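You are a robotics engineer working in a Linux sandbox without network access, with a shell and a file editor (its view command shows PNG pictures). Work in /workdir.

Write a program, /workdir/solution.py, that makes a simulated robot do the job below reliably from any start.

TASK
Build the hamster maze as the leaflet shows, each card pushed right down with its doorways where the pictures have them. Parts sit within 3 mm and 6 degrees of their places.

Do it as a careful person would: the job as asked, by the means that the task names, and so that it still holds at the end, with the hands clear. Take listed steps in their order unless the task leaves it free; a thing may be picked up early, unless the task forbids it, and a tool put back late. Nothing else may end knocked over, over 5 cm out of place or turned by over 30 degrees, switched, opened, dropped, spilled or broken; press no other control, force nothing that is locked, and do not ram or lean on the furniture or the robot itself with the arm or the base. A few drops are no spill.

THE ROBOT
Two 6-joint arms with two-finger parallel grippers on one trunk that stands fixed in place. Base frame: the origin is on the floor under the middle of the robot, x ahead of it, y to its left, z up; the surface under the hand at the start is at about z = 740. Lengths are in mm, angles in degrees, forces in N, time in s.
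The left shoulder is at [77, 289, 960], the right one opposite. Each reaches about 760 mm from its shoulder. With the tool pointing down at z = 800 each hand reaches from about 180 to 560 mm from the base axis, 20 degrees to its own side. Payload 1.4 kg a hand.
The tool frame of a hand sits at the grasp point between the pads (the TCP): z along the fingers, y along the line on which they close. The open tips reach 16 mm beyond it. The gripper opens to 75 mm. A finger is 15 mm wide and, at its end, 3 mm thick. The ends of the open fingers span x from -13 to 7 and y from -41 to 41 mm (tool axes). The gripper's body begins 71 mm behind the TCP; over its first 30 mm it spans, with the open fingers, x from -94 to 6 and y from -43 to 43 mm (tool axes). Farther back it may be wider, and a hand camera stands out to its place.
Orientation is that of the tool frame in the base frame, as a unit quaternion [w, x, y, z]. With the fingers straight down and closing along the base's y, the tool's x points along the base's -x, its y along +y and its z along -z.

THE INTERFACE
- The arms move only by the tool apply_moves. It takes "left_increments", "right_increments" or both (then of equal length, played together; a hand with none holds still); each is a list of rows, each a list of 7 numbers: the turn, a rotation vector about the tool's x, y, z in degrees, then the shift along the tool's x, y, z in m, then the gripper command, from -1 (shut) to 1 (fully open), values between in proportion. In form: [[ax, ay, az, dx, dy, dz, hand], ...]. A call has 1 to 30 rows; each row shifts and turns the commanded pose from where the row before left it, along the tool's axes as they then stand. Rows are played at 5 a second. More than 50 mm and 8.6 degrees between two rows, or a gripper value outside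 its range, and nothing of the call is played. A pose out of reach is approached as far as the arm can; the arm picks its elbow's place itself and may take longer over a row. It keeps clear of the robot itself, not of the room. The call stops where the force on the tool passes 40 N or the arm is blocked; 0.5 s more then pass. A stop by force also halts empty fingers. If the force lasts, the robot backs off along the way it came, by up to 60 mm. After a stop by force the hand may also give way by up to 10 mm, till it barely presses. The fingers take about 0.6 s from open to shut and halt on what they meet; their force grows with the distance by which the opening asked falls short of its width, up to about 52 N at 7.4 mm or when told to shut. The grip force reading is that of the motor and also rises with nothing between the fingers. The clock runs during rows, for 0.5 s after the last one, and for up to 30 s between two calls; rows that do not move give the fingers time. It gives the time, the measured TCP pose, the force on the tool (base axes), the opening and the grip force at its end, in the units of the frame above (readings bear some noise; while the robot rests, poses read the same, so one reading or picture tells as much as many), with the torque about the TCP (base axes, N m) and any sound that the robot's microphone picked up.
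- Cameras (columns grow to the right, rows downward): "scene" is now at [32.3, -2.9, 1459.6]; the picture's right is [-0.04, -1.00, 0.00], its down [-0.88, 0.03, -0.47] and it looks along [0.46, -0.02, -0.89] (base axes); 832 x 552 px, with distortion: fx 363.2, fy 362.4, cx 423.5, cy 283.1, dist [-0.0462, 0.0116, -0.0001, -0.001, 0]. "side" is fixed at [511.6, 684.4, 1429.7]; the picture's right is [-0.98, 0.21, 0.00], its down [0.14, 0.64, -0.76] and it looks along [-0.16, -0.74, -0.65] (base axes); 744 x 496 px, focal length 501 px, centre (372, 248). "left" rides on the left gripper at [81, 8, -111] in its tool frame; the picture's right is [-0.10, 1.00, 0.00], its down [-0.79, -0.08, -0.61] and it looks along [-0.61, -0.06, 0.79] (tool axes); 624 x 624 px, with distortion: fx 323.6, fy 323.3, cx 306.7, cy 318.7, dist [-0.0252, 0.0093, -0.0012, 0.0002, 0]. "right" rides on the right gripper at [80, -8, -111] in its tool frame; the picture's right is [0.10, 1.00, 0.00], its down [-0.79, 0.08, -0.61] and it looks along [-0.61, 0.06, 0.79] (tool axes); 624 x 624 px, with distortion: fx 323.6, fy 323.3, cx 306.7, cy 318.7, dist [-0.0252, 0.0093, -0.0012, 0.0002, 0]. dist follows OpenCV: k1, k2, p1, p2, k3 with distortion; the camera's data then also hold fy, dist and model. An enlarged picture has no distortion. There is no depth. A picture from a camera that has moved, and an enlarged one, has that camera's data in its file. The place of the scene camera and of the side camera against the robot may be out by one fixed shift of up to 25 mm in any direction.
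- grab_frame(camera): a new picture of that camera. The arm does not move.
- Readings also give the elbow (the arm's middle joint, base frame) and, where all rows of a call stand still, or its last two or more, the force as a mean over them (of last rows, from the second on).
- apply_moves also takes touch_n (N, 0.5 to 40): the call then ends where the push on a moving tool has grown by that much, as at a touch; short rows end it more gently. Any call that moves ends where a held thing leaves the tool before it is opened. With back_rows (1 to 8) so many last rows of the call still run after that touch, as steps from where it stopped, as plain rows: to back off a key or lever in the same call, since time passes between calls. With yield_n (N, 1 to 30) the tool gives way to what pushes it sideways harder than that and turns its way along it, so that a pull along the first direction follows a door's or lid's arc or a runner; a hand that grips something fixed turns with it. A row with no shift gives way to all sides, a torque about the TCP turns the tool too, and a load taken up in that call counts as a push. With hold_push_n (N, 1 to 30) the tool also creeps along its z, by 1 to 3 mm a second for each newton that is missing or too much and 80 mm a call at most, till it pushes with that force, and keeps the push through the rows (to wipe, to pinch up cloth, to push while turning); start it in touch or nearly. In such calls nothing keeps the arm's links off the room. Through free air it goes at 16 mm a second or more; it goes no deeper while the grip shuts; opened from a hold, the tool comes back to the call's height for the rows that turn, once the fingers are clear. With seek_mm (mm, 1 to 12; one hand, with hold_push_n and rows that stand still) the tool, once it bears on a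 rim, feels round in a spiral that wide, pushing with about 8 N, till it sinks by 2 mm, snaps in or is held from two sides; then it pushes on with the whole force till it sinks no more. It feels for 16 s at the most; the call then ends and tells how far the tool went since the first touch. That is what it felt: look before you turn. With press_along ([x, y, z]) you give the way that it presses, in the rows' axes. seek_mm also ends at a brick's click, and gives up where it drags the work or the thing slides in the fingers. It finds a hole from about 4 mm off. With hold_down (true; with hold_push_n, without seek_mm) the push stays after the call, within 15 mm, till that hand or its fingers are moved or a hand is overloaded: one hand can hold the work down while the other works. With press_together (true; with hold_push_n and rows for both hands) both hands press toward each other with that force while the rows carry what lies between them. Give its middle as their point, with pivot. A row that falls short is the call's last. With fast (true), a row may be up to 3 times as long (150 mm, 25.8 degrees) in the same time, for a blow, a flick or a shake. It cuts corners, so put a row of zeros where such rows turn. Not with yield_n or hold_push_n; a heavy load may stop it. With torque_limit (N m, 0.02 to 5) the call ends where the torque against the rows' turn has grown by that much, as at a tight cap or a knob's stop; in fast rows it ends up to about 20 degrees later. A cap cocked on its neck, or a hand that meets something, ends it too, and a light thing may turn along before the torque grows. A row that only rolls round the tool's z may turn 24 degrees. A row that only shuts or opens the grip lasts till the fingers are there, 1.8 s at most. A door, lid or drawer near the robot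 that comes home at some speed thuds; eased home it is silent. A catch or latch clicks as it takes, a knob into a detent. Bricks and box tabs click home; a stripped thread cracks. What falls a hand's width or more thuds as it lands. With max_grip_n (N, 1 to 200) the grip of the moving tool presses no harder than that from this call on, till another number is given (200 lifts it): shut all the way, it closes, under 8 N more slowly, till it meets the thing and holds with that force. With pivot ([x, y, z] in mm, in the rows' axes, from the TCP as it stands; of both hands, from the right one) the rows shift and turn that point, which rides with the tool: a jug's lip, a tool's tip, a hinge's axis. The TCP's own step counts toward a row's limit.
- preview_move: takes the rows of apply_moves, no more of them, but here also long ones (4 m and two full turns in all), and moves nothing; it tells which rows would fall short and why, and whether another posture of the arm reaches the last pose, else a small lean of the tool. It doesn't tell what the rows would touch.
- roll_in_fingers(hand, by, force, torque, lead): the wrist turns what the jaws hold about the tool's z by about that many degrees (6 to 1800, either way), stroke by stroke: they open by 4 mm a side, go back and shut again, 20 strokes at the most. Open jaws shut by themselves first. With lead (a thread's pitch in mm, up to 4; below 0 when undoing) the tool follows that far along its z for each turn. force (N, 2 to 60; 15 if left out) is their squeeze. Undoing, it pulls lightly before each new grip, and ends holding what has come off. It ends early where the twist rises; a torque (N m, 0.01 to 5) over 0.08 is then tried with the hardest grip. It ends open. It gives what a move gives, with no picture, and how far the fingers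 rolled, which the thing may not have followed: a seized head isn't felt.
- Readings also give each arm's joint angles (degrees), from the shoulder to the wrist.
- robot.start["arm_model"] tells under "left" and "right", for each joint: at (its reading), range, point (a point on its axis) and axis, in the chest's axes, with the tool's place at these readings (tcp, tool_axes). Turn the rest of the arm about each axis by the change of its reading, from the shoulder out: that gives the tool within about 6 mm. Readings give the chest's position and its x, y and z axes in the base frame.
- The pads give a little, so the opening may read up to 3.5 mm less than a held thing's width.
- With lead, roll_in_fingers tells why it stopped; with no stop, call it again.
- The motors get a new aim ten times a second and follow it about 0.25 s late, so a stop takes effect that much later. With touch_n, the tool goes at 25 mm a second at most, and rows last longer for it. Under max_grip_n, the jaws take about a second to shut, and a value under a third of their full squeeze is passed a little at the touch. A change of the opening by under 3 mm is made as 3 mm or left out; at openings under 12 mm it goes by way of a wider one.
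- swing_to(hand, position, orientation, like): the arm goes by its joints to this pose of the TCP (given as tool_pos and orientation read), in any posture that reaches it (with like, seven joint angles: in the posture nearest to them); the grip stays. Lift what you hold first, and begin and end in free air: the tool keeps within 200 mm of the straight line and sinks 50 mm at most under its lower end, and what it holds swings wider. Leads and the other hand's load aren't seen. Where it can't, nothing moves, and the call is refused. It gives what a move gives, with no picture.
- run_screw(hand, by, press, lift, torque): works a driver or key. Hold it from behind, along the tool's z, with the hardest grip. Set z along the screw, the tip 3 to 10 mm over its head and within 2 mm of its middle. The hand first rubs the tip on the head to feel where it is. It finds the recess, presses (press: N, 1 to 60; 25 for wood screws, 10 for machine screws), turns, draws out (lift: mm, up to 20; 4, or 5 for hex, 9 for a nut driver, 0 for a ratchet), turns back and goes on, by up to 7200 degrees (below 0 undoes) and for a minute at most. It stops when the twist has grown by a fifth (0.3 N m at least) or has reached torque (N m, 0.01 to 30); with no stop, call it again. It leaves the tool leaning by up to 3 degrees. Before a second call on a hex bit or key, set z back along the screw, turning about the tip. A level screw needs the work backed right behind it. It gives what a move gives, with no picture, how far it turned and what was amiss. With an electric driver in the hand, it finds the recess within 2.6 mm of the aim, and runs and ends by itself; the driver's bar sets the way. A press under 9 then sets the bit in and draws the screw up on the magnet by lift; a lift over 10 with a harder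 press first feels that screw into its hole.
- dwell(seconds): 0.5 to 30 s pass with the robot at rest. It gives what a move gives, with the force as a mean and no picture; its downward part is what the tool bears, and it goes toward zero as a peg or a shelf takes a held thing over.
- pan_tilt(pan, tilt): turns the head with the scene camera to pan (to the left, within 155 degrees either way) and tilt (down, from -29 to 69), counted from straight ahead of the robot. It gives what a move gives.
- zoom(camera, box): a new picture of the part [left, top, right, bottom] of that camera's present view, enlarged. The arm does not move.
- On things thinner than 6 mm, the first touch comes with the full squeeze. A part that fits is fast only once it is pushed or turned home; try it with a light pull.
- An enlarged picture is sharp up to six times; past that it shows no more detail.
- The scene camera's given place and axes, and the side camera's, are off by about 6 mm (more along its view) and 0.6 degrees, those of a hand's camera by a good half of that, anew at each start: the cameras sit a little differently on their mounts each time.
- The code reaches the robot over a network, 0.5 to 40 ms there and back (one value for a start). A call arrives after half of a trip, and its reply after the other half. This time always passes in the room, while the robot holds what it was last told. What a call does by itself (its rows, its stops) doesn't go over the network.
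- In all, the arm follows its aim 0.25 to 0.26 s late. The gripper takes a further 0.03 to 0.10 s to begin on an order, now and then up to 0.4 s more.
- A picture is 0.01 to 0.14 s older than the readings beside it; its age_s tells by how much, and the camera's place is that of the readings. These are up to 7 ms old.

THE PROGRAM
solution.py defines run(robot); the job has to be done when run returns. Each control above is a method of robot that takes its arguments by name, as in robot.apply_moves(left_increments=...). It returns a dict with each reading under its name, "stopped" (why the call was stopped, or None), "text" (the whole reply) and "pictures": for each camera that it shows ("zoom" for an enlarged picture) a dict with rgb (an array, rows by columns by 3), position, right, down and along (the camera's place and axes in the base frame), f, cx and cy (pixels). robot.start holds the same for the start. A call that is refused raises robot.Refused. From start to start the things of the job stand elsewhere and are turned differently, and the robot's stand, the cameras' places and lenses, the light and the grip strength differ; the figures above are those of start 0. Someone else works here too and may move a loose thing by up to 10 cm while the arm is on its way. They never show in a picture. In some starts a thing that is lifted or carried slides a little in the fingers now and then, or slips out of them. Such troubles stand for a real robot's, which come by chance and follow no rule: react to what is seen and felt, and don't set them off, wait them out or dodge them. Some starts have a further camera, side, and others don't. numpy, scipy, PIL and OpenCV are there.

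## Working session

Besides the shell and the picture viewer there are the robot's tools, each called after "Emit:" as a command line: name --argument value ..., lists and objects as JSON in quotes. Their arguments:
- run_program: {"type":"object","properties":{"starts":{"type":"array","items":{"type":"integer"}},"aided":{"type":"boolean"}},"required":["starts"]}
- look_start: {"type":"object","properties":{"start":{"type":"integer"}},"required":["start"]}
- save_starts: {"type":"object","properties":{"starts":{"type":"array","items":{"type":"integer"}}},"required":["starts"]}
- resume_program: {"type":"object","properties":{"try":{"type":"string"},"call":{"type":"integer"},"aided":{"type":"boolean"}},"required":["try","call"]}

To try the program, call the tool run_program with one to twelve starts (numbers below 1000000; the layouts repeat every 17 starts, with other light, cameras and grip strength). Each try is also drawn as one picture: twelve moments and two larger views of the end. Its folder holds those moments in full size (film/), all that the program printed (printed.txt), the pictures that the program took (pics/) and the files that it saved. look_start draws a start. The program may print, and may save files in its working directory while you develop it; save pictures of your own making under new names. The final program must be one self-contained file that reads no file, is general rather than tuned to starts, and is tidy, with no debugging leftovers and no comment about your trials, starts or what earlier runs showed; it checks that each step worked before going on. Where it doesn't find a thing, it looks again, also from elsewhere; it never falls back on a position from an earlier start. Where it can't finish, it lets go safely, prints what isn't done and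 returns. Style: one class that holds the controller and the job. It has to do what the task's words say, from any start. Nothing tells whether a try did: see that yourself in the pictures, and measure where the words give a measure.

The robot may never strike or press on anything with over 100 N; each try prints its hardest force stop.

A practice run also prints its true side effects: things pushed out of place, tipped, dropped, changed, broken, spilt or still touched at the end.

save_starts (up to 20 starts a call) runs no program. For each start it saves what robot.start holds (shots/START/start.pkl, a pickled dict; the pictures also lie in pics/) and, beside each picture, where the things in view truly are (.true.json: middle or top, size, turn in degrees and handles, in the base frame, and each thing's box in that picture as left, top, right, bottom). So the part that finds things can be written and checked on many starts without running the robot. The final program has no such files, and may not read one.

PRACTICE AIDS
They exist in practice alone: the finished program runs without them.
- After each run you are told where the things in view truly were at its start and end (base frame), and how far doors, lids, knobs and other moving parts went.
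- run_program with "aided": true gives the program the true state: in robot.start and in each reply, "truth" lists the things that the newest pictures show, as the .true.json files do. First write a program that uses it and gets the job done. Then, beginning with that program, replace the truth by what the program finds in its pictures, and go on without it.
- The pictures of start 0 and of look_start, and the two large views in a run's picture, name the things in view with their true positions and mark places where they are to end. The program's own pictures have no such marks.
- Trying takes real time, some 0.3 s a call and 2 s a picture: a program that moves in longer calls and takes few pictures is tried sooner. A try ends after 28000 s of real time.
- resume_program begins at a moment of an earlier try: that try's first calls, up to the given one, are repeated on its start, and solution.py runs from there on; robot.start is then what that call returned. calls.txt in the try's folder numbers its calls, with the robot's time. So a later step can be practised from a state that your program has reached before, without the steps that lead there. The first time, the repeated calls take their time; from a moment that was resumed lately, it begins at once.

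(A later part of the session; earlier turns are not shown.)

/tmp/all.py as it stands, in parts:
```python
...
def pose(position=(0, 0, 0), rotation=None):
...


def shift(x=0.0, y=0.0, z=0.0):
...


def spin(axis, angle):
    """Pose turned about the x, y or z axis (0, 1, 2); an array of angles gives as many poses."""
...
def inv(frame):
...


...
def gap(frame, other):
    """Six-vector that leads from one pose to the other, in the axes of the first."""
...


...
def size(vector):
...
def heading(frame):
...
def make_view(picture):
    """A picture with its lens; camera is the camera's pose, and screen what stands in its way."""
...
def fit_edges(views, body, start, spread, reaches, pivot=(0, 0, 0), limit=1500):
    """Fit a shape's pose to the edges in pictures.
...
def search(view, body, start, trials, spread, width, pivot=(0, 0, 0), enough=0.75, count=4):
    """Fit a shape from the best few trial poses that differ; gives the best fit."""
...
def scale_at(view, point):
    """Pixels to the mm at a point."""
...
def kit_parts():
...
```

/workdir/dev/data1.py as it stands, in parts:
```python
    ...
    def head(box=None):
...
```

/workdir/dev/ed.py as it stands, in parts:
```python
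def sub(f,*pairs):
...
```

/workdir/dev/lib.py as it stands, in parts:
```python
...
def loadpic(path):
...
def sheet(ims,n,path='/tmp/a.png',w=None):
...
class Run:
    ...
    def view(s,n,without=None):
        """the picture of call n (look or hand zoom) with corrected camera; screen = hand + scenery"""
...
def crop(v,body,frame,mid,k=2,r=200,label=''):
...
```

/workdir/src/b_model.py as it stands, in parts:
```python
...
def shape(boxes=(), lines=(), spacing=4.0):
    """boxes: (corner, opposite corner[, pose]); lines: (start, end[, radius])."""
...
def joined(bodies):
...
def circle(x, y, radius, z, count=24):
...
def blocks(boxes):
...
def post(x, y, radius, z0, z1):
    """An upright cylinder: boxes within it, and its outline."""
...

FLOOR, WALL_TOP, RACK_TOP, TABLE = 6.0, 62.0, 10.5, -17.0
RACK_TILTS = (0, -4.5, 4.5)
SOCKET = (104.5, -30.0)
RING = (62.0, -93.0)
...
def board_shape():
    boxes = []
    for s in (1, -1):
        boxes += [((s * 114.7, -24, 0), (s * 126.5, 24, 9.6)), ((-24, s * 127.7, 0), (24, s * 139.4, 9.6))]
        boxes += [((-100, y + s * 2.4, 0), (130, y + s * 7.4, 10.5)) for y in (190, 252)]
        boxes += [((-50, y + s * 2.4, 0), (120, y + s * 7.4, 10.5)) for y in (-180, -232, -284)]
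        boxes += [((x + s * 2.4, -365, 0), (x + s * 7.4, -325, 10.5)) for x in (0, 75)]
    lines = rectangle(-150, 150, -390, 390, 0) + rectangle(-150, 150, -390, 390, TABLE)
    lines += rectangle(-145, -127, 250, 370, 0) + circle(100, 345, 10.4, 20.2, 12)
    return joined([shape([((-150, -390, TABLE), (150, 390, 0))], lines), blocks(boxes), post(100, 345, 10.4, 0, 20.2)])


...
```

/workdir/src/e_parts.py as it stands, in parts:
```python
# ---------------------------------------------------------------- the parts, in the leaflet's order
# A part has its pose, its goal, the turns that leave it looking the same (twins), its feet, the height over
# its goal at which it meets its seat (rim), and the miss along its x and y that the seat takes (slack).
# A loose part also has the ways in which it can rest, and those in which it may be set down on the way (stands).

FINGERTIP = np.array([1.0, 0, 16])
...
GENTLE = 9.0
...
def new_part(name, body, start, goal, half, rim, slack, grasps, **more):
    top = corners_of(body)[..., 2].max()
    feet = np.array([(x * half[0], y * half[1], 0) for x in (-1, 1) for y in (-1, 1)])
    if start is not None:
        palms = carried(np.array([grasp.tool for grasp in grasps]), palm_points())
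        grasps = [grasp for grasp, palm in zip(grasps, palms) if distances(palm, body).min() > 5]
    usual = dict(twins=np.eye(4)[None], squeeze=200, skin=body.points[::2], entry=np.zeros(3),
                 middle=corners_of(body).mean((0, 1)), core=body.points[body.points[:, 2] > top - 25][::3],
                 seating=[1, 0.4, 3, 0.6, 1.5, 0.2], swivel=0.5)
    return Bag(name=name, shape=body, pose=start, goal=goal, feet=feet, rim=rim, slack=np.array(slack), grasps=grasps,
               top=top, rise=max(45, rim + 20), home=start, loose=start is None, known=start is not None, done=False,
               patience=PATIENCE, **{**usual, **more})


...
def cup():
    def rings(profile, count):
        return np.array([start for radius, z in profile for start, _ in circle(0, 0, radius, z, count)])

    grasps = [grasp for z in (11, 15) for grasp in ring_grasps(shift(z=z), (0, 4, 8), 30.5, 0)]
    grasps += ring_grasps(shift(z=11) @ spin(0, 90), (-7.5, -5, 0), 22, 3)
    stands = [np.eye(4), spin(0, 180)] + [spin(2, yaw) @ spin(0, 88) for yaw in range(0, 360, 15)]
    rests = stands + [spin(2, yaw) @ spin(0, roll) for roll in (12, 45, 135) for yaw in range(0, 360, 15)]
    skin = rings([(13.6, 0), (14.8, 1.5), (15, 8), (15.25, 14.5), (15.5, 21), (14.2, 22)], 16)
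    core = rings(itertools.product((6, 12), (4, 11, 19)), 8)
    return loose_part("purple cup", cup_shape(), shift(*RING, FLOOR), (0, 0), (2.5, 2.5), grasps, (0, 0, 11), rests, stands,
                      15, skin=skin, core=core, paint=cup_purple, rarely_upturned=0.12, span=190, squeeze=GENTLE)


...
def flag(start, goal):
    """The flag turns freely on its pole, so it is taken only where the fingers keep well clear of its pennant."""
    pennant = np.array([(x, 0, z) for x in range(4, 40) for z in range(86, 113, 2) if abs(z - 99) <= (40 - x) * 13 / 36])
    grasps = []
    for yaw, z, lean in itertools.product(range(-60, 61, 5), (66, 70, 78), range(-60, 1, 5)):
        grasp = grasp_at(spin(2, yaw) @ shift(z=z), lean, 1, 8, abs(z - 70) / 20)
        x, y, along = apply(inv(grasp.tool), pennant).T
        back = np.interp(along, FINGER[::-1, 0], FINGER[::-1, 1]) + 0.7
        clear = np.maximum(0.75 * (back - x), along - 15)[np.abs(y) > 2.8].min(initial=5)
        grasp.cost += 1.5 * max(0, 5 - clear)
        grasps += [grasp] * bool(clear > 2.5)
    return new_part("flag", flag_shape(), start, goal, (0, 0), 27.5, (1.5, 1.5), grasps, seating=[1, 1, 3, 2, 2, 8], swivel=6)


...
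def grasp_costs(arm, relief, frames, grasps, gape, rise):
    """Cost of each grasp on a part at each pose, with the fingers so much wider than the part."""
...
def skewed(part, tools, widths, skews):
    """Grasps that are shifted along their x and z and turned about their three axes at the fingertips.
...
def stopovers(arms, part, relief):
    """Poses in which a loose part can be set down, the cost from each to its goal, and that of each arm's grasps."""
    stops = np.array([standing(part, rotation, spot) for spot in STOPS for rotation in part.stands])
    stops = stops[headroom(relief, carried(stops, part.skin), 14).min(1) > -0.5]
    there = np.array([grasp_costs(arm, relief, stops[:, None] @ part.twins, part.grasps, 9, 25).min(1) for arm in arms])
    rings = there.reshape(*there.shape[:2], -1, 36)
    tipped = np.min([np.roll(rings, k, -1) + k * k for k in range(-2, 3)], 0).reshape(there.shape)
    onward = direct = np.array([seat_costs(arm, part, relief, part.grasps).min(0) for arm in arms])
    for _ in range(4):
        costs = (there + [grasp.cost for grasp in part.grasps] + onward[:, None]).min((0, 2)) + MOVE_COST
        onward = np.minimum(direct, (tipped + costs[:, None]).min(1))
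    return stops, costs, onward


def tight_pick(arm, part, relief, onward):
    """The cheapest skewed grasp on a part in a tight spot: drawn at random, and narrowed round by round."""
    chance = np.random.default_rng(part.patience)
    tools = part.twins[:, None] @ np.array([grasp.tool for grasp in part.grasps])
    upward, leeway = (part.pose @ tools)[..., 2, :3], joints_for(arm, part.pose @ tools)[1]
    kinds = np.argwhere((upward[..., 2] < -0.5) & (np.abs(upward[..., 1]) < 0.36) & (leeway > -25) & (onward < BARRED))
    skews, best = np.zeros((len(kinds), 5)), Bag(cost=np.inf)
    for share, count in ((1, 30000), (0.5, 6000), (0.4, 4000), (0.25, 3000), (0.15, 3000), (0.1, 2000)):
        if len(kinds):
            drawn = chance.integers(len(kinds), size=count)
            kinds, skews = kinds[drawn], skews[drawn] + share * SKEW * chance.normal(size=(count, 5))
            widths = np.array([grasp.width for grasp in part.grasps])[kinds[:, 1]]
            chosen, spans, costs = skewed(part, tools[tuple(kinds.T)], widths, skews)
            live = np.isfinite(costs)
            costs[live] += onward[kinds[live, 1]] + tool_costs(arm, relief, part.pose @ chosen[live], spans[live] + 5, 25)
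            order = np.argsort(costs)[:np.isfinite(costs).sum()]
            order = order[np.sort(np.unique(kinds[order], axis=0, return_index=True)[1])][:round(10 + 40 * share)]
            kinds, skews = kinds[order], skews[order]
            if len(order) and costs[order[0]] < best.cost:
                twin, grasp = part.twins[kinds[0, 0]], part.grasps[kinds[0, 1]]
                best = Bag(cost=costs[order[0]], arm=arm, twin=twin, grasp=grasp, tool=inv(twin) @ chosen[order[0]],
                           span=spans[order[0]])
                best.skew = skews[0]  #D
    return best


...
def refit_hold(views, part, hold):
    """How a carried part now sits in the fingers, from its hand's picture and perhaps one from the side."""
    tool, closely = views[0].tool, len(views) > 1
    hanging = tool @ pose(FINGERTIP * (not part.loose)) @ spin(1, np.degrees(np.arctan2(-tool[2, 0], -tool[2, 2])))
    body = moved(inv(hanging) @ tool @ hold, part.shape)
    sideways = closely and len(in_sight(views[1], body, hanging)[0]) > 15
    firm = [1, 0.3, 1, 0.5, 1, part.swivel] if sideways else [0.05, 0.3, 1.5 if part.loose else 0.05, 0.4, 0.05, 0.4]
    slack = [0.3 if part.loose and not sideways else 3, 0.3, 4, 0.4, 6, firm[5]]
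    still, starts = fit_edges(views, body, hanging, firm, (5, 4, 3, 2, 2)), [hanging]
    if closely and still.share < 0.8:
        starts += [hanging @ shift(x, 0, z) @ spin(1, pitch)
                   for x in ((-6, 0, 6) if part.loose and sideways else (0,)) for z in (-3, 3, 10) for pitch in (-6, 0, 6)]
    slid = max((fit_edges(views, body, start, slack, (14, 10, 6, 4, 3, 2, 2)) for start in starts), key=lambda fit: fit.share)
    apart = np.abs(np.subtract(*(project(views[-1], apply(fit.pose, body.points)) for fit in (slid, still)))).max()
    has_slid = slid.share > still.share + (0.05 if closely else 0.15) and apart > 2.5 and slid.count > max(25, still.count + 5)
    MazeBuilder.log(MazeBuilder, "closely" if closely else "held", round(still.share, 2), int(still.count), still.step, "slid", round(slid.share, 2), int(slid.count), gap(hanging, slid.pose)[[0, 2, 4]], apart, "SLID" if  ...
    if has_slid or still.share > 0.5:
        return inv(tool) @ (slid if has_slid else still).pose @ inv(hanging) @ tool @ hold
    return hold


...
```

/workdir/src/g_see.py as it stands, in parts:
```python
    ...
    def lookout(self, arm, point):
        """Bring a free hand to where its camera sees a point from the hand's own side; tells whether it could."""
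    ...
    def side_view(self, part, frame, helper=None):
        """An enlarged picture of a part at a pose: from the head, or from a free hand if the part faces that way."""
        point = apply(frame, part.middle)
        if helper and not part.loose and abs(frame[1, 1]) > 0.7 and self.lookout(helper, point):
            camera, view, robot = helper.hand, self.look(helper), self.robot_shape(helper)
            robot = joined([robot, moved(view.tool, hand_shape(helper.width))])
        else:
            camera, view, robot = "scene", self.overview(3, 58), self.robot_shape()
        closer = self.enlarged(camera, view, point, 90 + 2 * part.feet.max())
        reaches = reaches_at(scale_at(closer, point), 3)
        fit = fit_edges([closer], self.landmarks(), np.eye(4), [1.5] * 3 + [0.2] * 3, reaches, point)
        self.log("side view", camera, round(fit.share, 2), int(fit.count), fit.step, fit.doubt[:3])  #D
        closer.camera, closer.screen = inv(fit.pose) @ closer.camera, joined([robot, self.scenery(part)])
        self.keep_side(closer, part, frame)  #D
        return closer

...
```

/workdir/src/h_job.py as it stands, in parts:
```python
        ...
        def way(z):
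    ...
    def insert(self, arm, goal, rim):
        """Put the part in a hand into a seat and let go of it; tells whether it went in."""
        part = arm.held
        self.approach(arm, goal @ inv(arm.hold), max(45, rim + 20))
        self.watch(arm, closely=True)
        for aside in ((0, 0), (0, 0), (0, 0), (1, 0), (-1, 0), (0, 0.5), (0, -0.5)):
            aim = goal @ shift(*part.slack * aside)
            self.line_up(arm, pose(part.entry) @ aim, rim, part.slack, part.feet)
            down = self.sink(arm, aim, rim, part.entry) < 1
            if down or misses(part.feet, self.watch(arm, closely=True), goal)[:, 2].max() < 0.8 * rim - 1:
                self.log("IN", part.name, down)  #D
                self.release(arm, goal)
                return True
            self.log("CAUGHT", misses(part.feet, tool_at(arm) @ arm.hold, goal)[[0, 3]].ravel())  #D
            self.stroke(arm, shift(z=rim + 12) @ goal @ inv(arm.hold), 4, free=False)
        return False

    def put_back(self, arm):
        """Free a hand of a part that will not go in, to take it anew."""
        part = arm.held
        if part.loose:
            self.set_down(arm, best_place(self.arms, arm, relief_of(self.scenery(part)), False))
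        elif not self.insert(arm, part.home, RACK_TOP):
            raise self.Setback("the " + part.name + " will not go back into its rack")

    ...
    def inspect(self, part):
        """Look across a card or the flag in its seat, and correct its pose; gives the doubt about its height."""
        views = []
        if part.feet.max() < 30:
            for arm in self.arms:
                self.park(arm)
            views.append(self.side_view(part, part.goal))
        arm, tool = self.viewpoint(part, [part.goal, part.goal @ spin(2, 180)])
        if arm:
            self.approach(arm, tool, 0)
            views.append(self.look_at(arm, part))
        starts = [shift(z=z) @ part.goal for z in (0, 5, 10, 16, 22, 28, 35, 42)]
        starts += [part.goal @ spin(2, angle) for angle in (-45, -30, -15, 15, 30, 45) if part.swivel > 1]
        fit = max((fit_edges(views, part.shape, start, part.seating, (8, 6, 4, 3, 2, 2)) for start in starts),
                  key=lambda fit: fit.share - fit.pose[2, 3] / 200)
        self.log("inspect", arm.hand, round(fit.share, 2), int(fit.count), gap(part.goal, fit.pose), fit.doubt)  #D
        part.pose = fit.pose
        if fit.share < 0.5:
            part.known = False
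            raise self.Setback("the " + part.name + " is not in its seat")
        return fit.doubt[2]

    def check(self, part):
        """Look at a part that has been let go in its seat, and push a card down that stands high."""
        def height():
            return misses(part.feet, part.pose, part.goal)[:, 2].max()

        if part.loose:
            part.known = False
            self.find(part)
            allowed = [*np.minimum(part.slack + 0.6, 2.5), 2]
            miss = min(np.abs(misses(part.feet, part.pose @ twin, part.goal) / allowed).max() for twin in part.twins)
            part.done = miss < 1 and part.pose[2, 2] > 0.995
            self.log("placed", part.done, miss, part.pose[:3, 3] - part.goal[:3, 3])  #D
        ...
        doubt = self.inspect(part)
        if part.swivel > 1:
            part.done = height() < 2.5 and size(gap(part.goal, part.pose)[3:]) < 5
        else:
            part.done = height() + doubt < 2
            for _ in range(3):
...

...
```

```bash
cd /workdir && cat > dev/t85.py <<'E'
exec(open('/workdir/dev/lib.py').read())
import re
def flagviews(d):
    R=Run(d);L=open(R.dir+'/log.txt').read().split('\n');out=[]
    a=[i for i,l in enumerate(L) if 'PICK flag' in l]
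    if not a: return None
    ins=[int(l.split()[0]) for l in L[a[0]:] if ' inspect ' in l]
    npics=len([f for f in glob.glob(R.dir+'/pics/*.png') if '/000_' not in f]);ncall=sum(l.split()[-1] in('grab_frame','zoom') for l in open(R.dir+'/calls.txt'))
    if not ins or npics!=ncall or ncall>229: return None
    n=ins[0];t=[l for l in L[a[0]:] if 'TRUE black' in l and int(l.split()[0])<=n]
    if not t: return None
    k=[k for k in R.K if k['n']<n and k.get('side')][-1];side=make_view(loadpic(R.files[k['n']]));side.camera=k['camera'];side.screen=Bag(**k['screen'])
    return side,R.view(n,10),t[-1],[l for l in L if ' inspect ' in l and int(l.split()[0])==n][0]
if __name__=='__main__' and len(sys.argv)>1:
    part=kit_parts()[10];ims=[]
    for s in sys.argv[1:]:
        side,v,t,l=flagviews(s);print(t,l);yaw=float(re.search(r'yaw (\S+)',t).group(1));P=part.goal@spin(2,yaw+90)
        ims+=[crop(w,part.shape,P,[10,0,70],5.5/scale_at(w,P[:3,3]+[0,0,70]),390,s) for w in (side,v)]
    sheet(ims,4,w=450)
E
python3 dev/t85.py 72 75 69 70; for d in runs/03[3-9]* runs/04*; do [ -f $d/log.txt ] && awk -v d=$(basename $d) '/PICK flag/{p=1} p&&/closely/&&!c{c=$0} p&&/TRUE black/{t=$0} p&&/ inspect /{print d,"|",t,"|",$0,"|",c; exit}' $d/log.txt | sed 's/  */ /g; s/\[ /[/g; s/TRUE black maze flag//; s/slid.*//' | cut -c1-230; done
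```

```text
 786    TRUE black maze flag [106. -50.  63.] yaw -87.0 tilt 2 foot 5.0  786 inspect right 0.66 138 [ 0.24 -0.17 -1.26 -0.48  2.01  8.2 ] [0.42 0.71 0.28 0.41 0.22 0.88]
 889    TRUE black maze flag [106. -49.  63.] yaw -88.0 tilt 0 foot 6.0  889 inspect right 0.87 181 [0.61 0.32 0.17 0.23 0.17 1.81] [0.2  0.8  0.2  0.55 0.14 0.47]
 754    TRUE black maze flag [104. -50.  63.] yaw -91.0 tilt 2 foot 5.0  754 inspect left 0.81 169 [ 0.82 -0.44 -0.48  0.1   1.39 -0.47] [0.22 0.84 0.22 0.46 0.16 0.47]
 827    TRUE black maze flag [105. -50.  63.] yaw -90.0 tilt 1 foot 5.0  827 inspect right 0.77 162 [ 0.71  0.03 -0.22 -0.64  1.17  0.05] [0.2  0.88 0.26 0.46 0.14 0.46]
033_start35 | 579  [106. -50. 63.] yaw -90.0 tilt 1 foot 5.0 | 579 inspect left 0.83 176 [0.82 0.05 -0.32 -0.61 1.16 0.73] [0.18 0.86 0.18 0.45 0.13 0.41] | 539 closely 0.81 81 [-1.1 0.01 0.66 0.01 0.27 0.55] 
033_start38 | 535  [105. -48. 63.] yaw -90.0 tilt 0 foot 6.0 | 535 inspect right 0.89 187 [0.65 0.78 0.35 0.69 0.11 0.27] [0.21 0.64 0.22 0.35 0.13 0.34] | 514 closely 0.68 75 [-0.6 -0.12 0.67 -0.06 -1.18 1.34] 
033_start51 | 612  [105. -49. 63.] yaw -89.0 tilt 0 foot 6.0 | 612 inspect right 0.84 176 [0.45 -0.73 0.09 -0.68 0.33 0.04] [0.23 0.72 0.28 0.4 0.16 0.4 ] | 588 closely 0.75 86 [0.56 -0.08 -0.16 0.02 0.44 1.57] 
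035_start127 | 855  [105. -49. 63.] yaw -90.0 tilt 0 foot 6.0 | 855 inspect right 0.8 167 [0.95 0.35 -0.6 -0.44 0.08 0.46] [0.21 0.92 0.21 0.48 0.15 0.42] | 836 closely 0.9 85 [-0.32 0.03 0.38 -0.03 0.45 0.66] 
035_start45 | 554  [105. -50. 63.] yaw -91.0 tilt 1 foot 5.0 | 554 inspect right 0.81 170 [0.6 -0.03 -0.02 -0.13 1.16 1.56] [0.21 0.73 0.21 0.45 0.14 0.48] | 530 closely 0.78 93 [-2.03 -0.09 0.91 -0.15 1.68 -0.83] 
035_start46 | 696  [105. -50. 63.] yaw -90.0 tilt 2 foot 5.0 | 696 inspect left 0.88 180 [0.82 0.82 -0.01 0.88 1.42 -0.25] [0.37 0.54 0.22 0.37 0.22 0.41] | 678 closely 0.92 95 [-0.83 0.1 0.39 0.09 0.19 0.51] 
035_start47 | 548  [106. -50. 63.] yaw -89.0 tilt 1 foot 5.0 | 548 inspect left 0.74 155 [0.69 -0.29 -1.01 -1.2 1.3 1.76] [0.19 0.85 0.22 0.47 0.13 0.49] | 525 closely 0.8 103 [-1.35 -0.12 1.07 -0.08 0.12 0.04] 
035_start48 | 524  [105. -49. 63.] yaw -91.0 tilt 1 foot 6.0 | 524 inspect left 0.83 174 [1.03 0.01 -0.07 -0.41 0.57 -1.57] [0.34 0.75 0.2 0.55 0.19 0.54] | 499 closely 0.74 87 [-0.76 -0.06 1.29 -0.2 1.11 -1.17] 
035_start49 | 687  [105. -49. 63.] yaw -90.0 tilt 0 foot 6.0 | 687 inspect left 0.79 160 [0.87 -0.16 -0.94 -0.85 -0.16 0.93] [0.19 0.8 0.2 0.46 0.14 0.42] | 644 closely 0.88 89 [-0.77 0.06 0.34 0.14 -0.16 2.05] 
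035_start50 | 541  [105. -50. 63.] yaw -91.0 tilt 1 foot 5.0 | 541 inspect left 0.77 158 [0.88 0.1 -0.56 -0.27 1.08 1.02] [0.24 0.72 0.2 0.49 0.17 0.53] | 516 closely 0.83 106 [0.25 0.05 -0.26 -0.12 1.06 -2.1 ] 
035_start77 | 635  [105. -50. 63.] yaw -89.0 tilt 1 foot 5.0 | 635 inspect right 0.92 192 [0.33 -0.42 -0.14 -0.19 1.63 1.18] [0.26 0.75 0.3 0.43 0.17 0.62] | 612 closely 0.94 113 [-1.06 -0.16 0.83 -0.18 0.2 -0.92] 
038_start52 | 982  [106. -49. 63.] yaw -87.0 tilt 0 foot 6.0 | 982 inspect left 0.85 178 [1.05 -0.09 -0.46 -0.42 0.08 3.14] [0.27 0.83 0.19 0.45 0.15 0.46] | 888 closely 0.92 97 [-0.28 -0.09 0.59 -0.16 0.66 -0.35] 
038_start57 | 1151  [104. -50. 63.] yaw -91.0 tilt 1 foot 5.0 | 1151 inspect left 0.83 174 [0.93 -0.11 -0.29 0. 1.19 -0.06] [0.24 0.79 0.23 0.46 0.16 0.48] | 1019 closely 0.91 126 [-0.24 0.05 0.08 -0.09 2.02 -2.29] 
039_start61 | 899  [104. -49. 63.] yaw -94.0 tilt 0 foot 6.0 | 899 inspect left 0.79 164 [0.86 0.7 -0.55 -0.35 -0.28 -3.85] [0.24 0.84 0.2 0.46 0.17 0.4 ] | 867 closely 0.95 82 [-0.62 0.02 -0.31 -0.06 0.16 -0.7 ] 
039_start62 | 864  [105. -49. 63.] yaw -90.0 tilt 1 foot 5.0 | 864 inspect right 0.89 186 [0.42 -0.47 0.22 -0.74 1.3 -0.02] [0.24 0.77 0.25 0.47 0.16 0.62] | 804 closely 0.95 114 [-1.84 -0.13 0.6 -0.01 0.37 0.99] 
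039_start63 | 842  [105. -49. 63.] yaw -91.0 tilt 1 foot 6.0 | 842 inspect left 0.81 167 [0.73 0.38 -0.56 -0.52 0.59 -0.47] [0.25 0.78 0.19 0.43 0.17 0.38] | 814 closely 0.94 97 [0.08 -0.02 -0.4 -0.16 0.06 -0.14] 
039_start64 | 1288  [106. -49. 63.] yaw -88.0 tilt 1 foot 5.0 | 1288 inspect left 0.77 160 [0.66 -0.36 -0.94 -0.63 0.99 2.94] [0.22 0.77 0.23 0.45 0.16 0.47] | 1258 closely 0.79 104 [-0.9 -0.16 0.89 -0.01 0.38 1.69] 
039_start65 | 769  [105. -50. 63.] yaw -89.0 tilt 1 foot 5.0 | 769 inspect left 0.87 183 [0.97 -0.66 -0.08 -0.65 0.84 -0.2 ] [0.2 0.72 0.19 0.45 0.14 0.45] | 725 closely 0.88 105 [-1.34 -0.12 0.6 0.06 1.26 1.31] 
039_start66 | 771  [104. -50. 63.] yaw -92.0 tilt 1 foot 5.0 | 771 inspect left 0.84 173 [1.05 -0.23 0.17 -0.25 0.68 -3.23] [0.36 0.67 0.2 0.43 0.21 0.5 ] | 741 closely 0.87 97 [-0.4 0.08 -0.31 -0.04 -0.68 1.11] 
040_start67 | 1078  [105. -50. 63.] yaw -89.0 tilt 0 foot 6.0 | 1078 inspect left 0.8 164 [0.96 0.55 -0.52 -0.17 -0.1 1.77] [0.25 0.73 0.18 0.42 0.16 0.39] | 1044 closely 0.92 117 [-0.69 -0.13 0.61 -0.36 1.13 -1.82] 
040_start69 | 754  [104. -50. 63.] yaw -91.0 tilt 2 foot 5.0 | 754 inspect left 0.81 169 [0.82 -0.44 -0.48 0.1 1.39 -0.47] [0.22 0.84 0.22 0.46 0.16 0.47] | 722 closely 0.76 74 [-0.49 0.06 0.4 -0.26 0.38 -0.97] 
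040_start70 | 827  [105. -50. 63.] yaw -90.0 tilt 1 foot 5.0 | 827 inspect right 0.77 162 [0.71 0.03 -0.22 -0.64 1.17 0.05] [0.2 0.88 0.26 0.46 0.14 0.46] | 799 closely 0.88 110 [-1.95 -0.02 -0.02 -0.02 0.67 -0.67] 
040_start71 | 884  [105. -49. 63.] yaw -91.0 tilt 0 foot 6.0 | 884 inspect right 0.83 174 [0.96 -0.32 -0.69 -0.87 0.02 0.05] [0.21 0.84 0.24 0.46 0.15 0.47] | 827 closely 0.78 85 [-1.52 -0.1 0.42 -0.11 0.61 1.45] 
040_start72 | 786  [106. -50. 63.] yaw -87.0 tilt 2 foot 5.0 | 786 inspect right 0.66 138 [0.24 -0.17 -1.26 -0.48 2.01 8.2 ] [0.42 0.71 0.28 0.41 0.22 0.88] | 739 closely 0.86 96 [-1.31 -0.11 0.32 -0.02 0.21 3.16] 
040_start73 | 1180  [105. -51. 63.] yaw -91.0 tilt 1 foot 5.0 | 1180 inspect left 0.85 178 [0.73 -0.48 -0.41 -0.87 1.38 -0.2 ] [0.21 0.77 0.2 0.43 0.15 0.47] | 1149 closely 0.67 82 [-1.39 -0.12 1.32 -0.26 1.76 -1.46] 
040_start74 | 780  [104. -50. 63.] yaw -90.0 tilt 1 foot 5.0 | 780 inspect left 0.89 185 [1.04 -0.53 -0.3 -0.08 1.1 -0.5 ] [0.35 0.68 0.24 0.43 0.19 0.73] | 748 closely 0.89 108 [-1.04 -0.11 0.72 -0.06 0.71 -0.35] 
040_start75 | 889  [106. -49. 63.] yaw -88.0 tilt 0 foot 6.0 | 889 inspect right 0.87 181 [0.61 0.32 0.17 0.23 0.17 1.81] [0.2 0.8 0.2 0.55 0.14 0.47] | 859 closely 0.78 84 [-1.3 -0.08 0.49 0.07 0.29 1.69] 
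040_start81 | 802  [105. -49. 63.] yaw -91.0 tilt 0 foot 6.0 | 802 inspect left 0.75 156 [0.73 -0.57 -0.66 -0.57 0.28 -0.08] [0.25 0.76 0.22 0.46 0.18 0.49] | 774 closely 0.75 98 [1.17 -0.06 0.49 -0.09 1.3 -1.21] 
```

View /tmp/a.png

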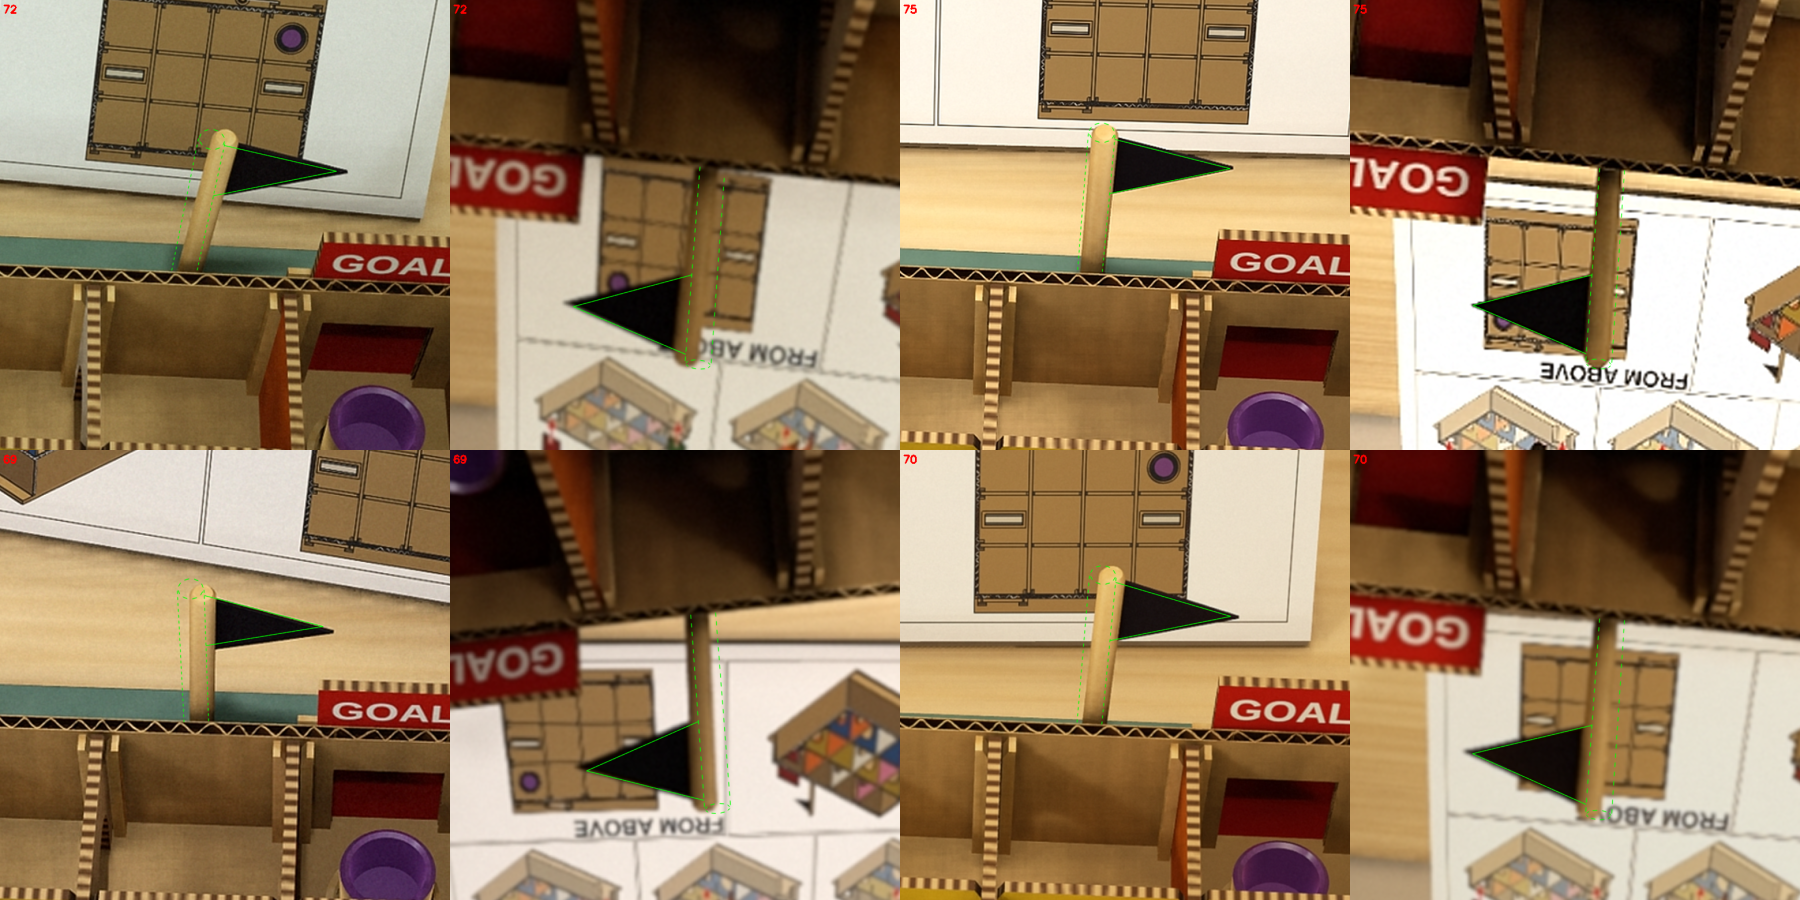

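```bash
cd /workdir && python3 - <<'E'
exec(open('dev/ed.py').read())
sub('b_model.py',"SOCKET = (104.5, -30.0)","SOCKET = (104.5, -31.0)",
"FLOOR, WALL_TOP, RACK_TOP, TABLE = 6.0, 62.0, 10.5, -17.0","FLOOR, WALL_TOP, RACK_TOP, HOLDER_TOP, TABLE = 6.0, 62.0, 10.5, 20.2, -17.0",
"circle(100, 345, 10.4, 20.2, 12)","circle(100, 345, 10.4, HOLDER_TOP, 12)",
"""    return joined([shape([((-150, -390, TABLE), (150, 390, 0))], lines), blocks(boxes), post(100, 345, 10.4, 0, 20.2)])
""","""    return joined([shape([((-150, -390, TABLE), (150, 390, 0))], lines), blocks(boxes), post(100, 345, 10.4, 0, HOLDER_TOP)])
""")
sub('e_parts.py',
"""# A part has its pose, its goal, the turns that leave it looking the same (twins), its feet, the height over
# its goal at which it meets its seat (rim), and the miss along its x and y that the seat takes (slack).
""",
"""# A part has its pose, its goal, the turns that leave it looking the same (twins), its feet, the height over
# its goal at which it meets its seat (rim), the share of that under which it stands safely (footing), and
# the miss along its x and y that the seat takes (slack).
""",
"seating=[1, 0.4, 3, 0.6, 1.5, 0.2], swivel=0.5)","seating=[1, 0.4, 3, 0.6, 1.5, 0.2], swivel=0.5, footing=0.8, home_rim=RACK_TOP, round=False)",
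"""15, skin=skin, core=core, paint=cup_purple, rarely_upturned=0.12, span=190, squeeze=GENTLE)""",
"""15, skin=skin, core=core, paint=cup_purple, rarely_upturned=0.12, span=190, squeeze=GENTLE, round=True)""",
"""grasps, seating=[1, 1, 3, 2, 2, 8], swivel=6)""","""grasps, seating=[1, 1, 3, 2, 2, 8], swivel=6,
                    footing=0.5, home_rim=HOLDER_TOP)""",
"""    there = np.array([grasp_costs(arm, relief, stops[:, None] @ part.twins, part.grasps, 9, 25).min(1) for arm in arms])
""",
"""    there = np.array([np.vstack([grasp_costs(arm, relief, some[:, None] @ part.twins, part.grasps, 9, 25).min(1)
                                 for some in np.array_split(stops, 12)]) for arm in arms])
""",
"""            chosen, spans, costs = skewed(part, tools[tuple(kinds.T)], widths, skews)
""",
"""            batches = zip(*(np.array_split(values, 10) for values in (tools[tuple(kinds.T)], widths, skews)))
            chosen, spans, costs = map(np.concatenate, zip(*(skewed(part, *batch) for batch in batches)))
""",
"""    slack = [0.3 if part.loose and not sideways else 3, 0.3, 4, 0.4, 6, firm[5]]
""",
"""    slack = [3 if sideways else 0.3, 0.3, 4, 0.4, 6, part.swivel]
""")
sub('g_see.py',
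"""from the head, or from a free hand if the part faces that way.\"\"\"""","""from a free hand if the part faces that way, or else from the head.\"\"\"""",
"if helper and not part.loose and abs(frame[1, 1]) > 0.7 and self.lookout(helper, point):",
"if helper and (part.round or not part.loose and abs(frame[1, 1]) > 0.7) and self.lookout(helper, point):")
sub('h_job.py',
"< 0.8 * rim - 1:","< part.footing * rim - 1:",
"self.insert(arm, part.home, RACK_TOP)","self.insert(arm, part.home, part.home_rim)",
"""        starts += [part.goal @ spin(2, angle) for angle in (-45, -30, -15, 15, 30, 45) if part.swivel > 1]
""",
"""        if part.swivel > 1:
            starts += [part.goal @ spin(2, angle) for angle in (-45, -30, -15, 15, 30, 45)]
            starts += [part.goal @ spin(0, roll) @ spin(1, pitch) for roll in (-1.5, 0, 1.5) for pitch in (-1.5, 0, 1.5)]
""",
"size(gap(part.goal, part.pose)[3:]) < 5","size(gap(part.goal, part.pose)[3:]) < 5.5")
E
python3 dev/t81.py; cat > dev/t86.py <<'E'
import sys;sys.argv=sys.argv[:1]
exec(open('/workdir/dev/t85.py').read())
part=kit_parts()[10]
for s in '72 75 69 70 74 81 61 66 65 63 62 47 49 50'.split():
    r=flagviews(s)
    if not r: continue
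    side,v,t,l=r
    starts=[shift(z=z)@part.goal for z in (0,5,10)]+[part.goal @ spin(2, angle) for angle in (-45, -30, -15, 15, 30, 45)]+[part.goal @ spin(0, roll) @ spin(1, pitch) for roll in (-1.5, 0, 1.5) for pitch in (-1.5, 0, 1.5)]
    f=max((fit_edges([side,v],part.shape,st,part.seating,(8,6,4,3,2,2)) for st in starts),key=lambda f:f.share-f.pose[2,3]/200)
    print(s,t.split(']')[1],round(f.share,2),gap(part.goal,f.pose))
E
python3 dev/t86.py
```

```text
rss 118
purple cup 6.604121095554246 0.3158869743347168 rss 169
right hurdle 9.52035908948686 16.319925546646118 rss 262
left hurdle 30.021338088279357 12.06902289390564 rss 262
20.686414003372192 rss 283
72  yaw -87.0 tilt 2 foot 5.0 0.67 [-0.63  0.08 -1.04 -0.26  1.89  7.22]
75  yaw -88.0 tilt 0 foot 6.0 0.89 [-0.33  0.87  0.19  0.66  0.1   2.09]
69  yaw -91.0 tilt 2 foot 5.0 0.82 [-0.11 -0.75 -0.51 -0.08  1.34 -0.46]
70  yaw -90.0 tilt 1 foot 5.0 0.78 [-0.15  0.77  0.39  0.53  1.01 -0.18]
74  yaw -90.0 tilt 1 foot 5.0 0.89 [ 0.13 -0.62 -0.32 -0.13  1.05 -0.52]
81  yaw -91.0 tilt 0 foot 6.0 0.75 [-0.21 -0.42 -0.64 -0.46  0.23 -0.04]
61  yaw -94.0 tilt 0 foot 6.0 0.8 [-0.06  0.59 -0.57 -0.41 -0.33 -3.85]
66  yaw -92.0 tilt 1 foot 5.0 0.84 [ 0.08 -0.13  0.24 -0.02  0.69 -2.84]
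65  yaw -89.0 tilt 1 foot 5.0 0.87 [ 0.   -0.71 -0.08 -0.68  0.82 -0.22]
63  yaw -91.0 tilt 1 foot 6.0 0.82 [-0.09 -0.13 -0.63 -0.8   0.48 -0.45]
62  yaw -90.0 tilt 1 foot 5.0 0.88 [-0.49 -0.36  0.2  -0.69  1.24 -0.14]
47  yaw -89.0 tilt 1 foot 5.0 0.75 [-0.27 -0.48 -1.07 -1.36  1.27  1.68]
49  yaw -90.0 tilt 0 foot 6.0 0.8 [ 0.02 -0.62 -0.97 -1.11 -0.25  0.89]
50  yaw -91.0 tilt 1 foot 5.0 0.83 [-0.17  1.19 -0.02  0.62  1.12 -0.86]
```

```bash
cd /workdir && cat > dev/t86.py <<'E'
import sys;sys.argv=sys.argv[:1]
exec(open('/workdir/dev/t85.py').read())
part=kit_parts()[10];ims=[]
for s in '72 75 69 70 74 81 61 66 65 63 62 47 49 50'.split():
    r=flagviews(s)
    if not r: continue
    side,v,t,l=r
    starts=[part.goal @ spin(0, roll) @ spin(1, pitch) for roll in (-1.5, 0, 1.5) for pitch in (-1.5, 0, 1.5)];o=[]
    for views in ([side],[v],[side,v]):
        f=max((fit_edges(views,part.shape,st,part.seating,(8,6,4,3,2,2)) for st in starts),key=lambda f:f.share-f.pose[2,3]/200)
        o.append('%.2f z%5.1f yaw%5.1f'%(f.share,*gap(part.goal,f.pose)[[2,5]]))
        if s=='72': ims+=[crop(w,part.shape,f.pose,[16,0,95],10/scale_at(w,f.pose[:3,3]+[0,0,95]),300,s) for w in views]
    print(s,'true',float(t.split('yaw')[1].split()[0])+90,*o,sep=' | ')
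sheet(ims,4,w=450)
E
python3 dev/t86.py
```

```text
72 | true | 3.0 | 0.79 z -1.8 yaw  2.4 | 0.83 z -2.3 yaw  4.3 | 0.67 z  0.5 yaw  2.1
75 | true | 2.0 | 0.86 z -1.9 yaw  1.0 | 0.94 z  0.3 yaw  1.7 | 0.89 z  0.2 yaw  2.1
69 | true | -1.0 | 0.81 z -2.6 yaw -0.4 | 0.91 z -2.2 yaw  1.0 | 0.82 z -0.5 yaw -0.5
70 | true | 0.0 | 0.77 z -1.8 yaw -1.1 | 0.87 z -1.7 yaw -0.3 | 0.78 z  0.4 yaw -0.2
74 | true | 0.0 | 0.85 z -1.7 yaw  0.3 | 0.88 z -0.5 yaw  1.0 | 0.85 z -0.4 yaw  0.3
81 | true | -1.0 | 0.90 z -2.4 yaw -0.6 | 0.81 z -2.6 yaw  4.1 | 0.75 z -0.6 yaw -0.0
61 | true | -4.0 | 0.72 z -2.5 yaw -3.1 | 0.98 z -1.0 yaw -2.7 | 0.80 z -0.6 yaw -3.8
66 | true | -2.0 | 0.80 z -3.0 yaw -1.2 | 0.97 z -0.6 yaw -2.4 | 0.84 z  0.2 yaw -2.8
65 | true | 1.0 | 0.81 z -2.4 yaw -0.5 | 0.95 z -0.6 yaw  0.8 | 0.87 z -0.1 yaw -0.2
63 | true | -1.0 | 0.76 z -2.6 yaw -0.3 | 0.96 z -1.6 yaw -0.3 | 0.82 z -0.6 yaw -0.4
62 | true | 0.0 | 0.84 z -1.7 yaw -0.2 | 0.94 z -1.0 yaw  0.4 | 0.86 z -0.2 yaw  1.1
47 | true | 1.0 | 0.79 z -2.5 yaw  1.6 | 0.97 z -2.1 yaw  2.9 | 0.75 z -1.1 yaw  1.7
49 | true | 0.0 | 0.82 z -2.7 yaw  0.9 | 0.93 z -1.6 yaw  1.5 | 0.80 z -1.0 yaw  0.9
50 | true | -1.0 | 0.92 z  2.1 yaw -0.7 | 0.92 z -2.2 yaw  2.3 | 0.83 z -0.0 yaw -0.9
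```

View /tmp/a.png

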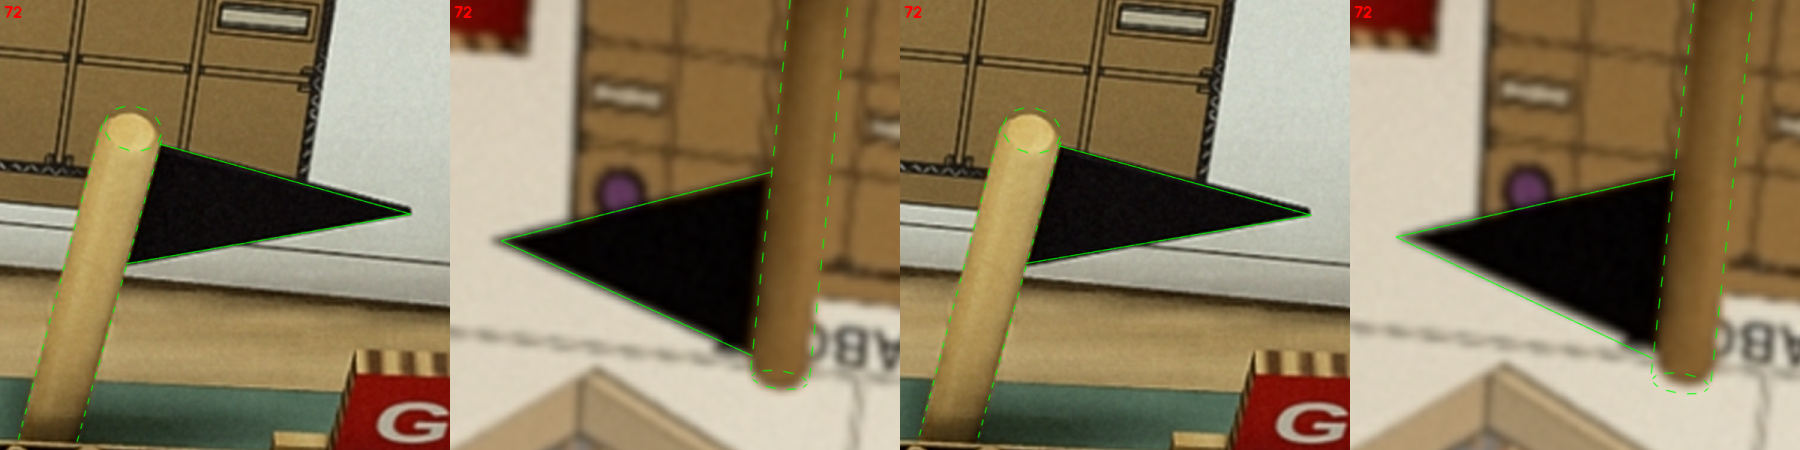

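```bash
cd /workdir && python3 - <<'E'
exec(open('dev/ed.py').read())
sub('h_job.py',
"""        part.pose = fit.pose
        if fit.share < 0.5:
""",
"""        part.pose = fit.pose
        if part.swivel > 1:
            from_head = fit_edges(views[:1], part.shape, fit.pose, part.seating, (6, 4, 3, 2, 2)).pose
            part.pose = fit.pose @ spin(2, heading(inv(fit.pose) @ from_head))
            self.log("swivel", gap(part.goal, part.pose))  #D
        if fit.share < 0.5:
""",
'''        """Look across a card or the flag in its seat, and correct its pose; gives the doubt about its height."""
''',
'''        """Look across a card or the flag in its seat, and correct its pose; gives the doubt about its height.

        The flag's turn is left to the head's camera, which tells it better.
        """
''')
E
cat dev/lim3.py; python3 dev/mk.py dev/lim3.py
```

```text
MazeBuilder.STEPS=range(1);MazeBuilder.MAXT=2400
2081 lines
```

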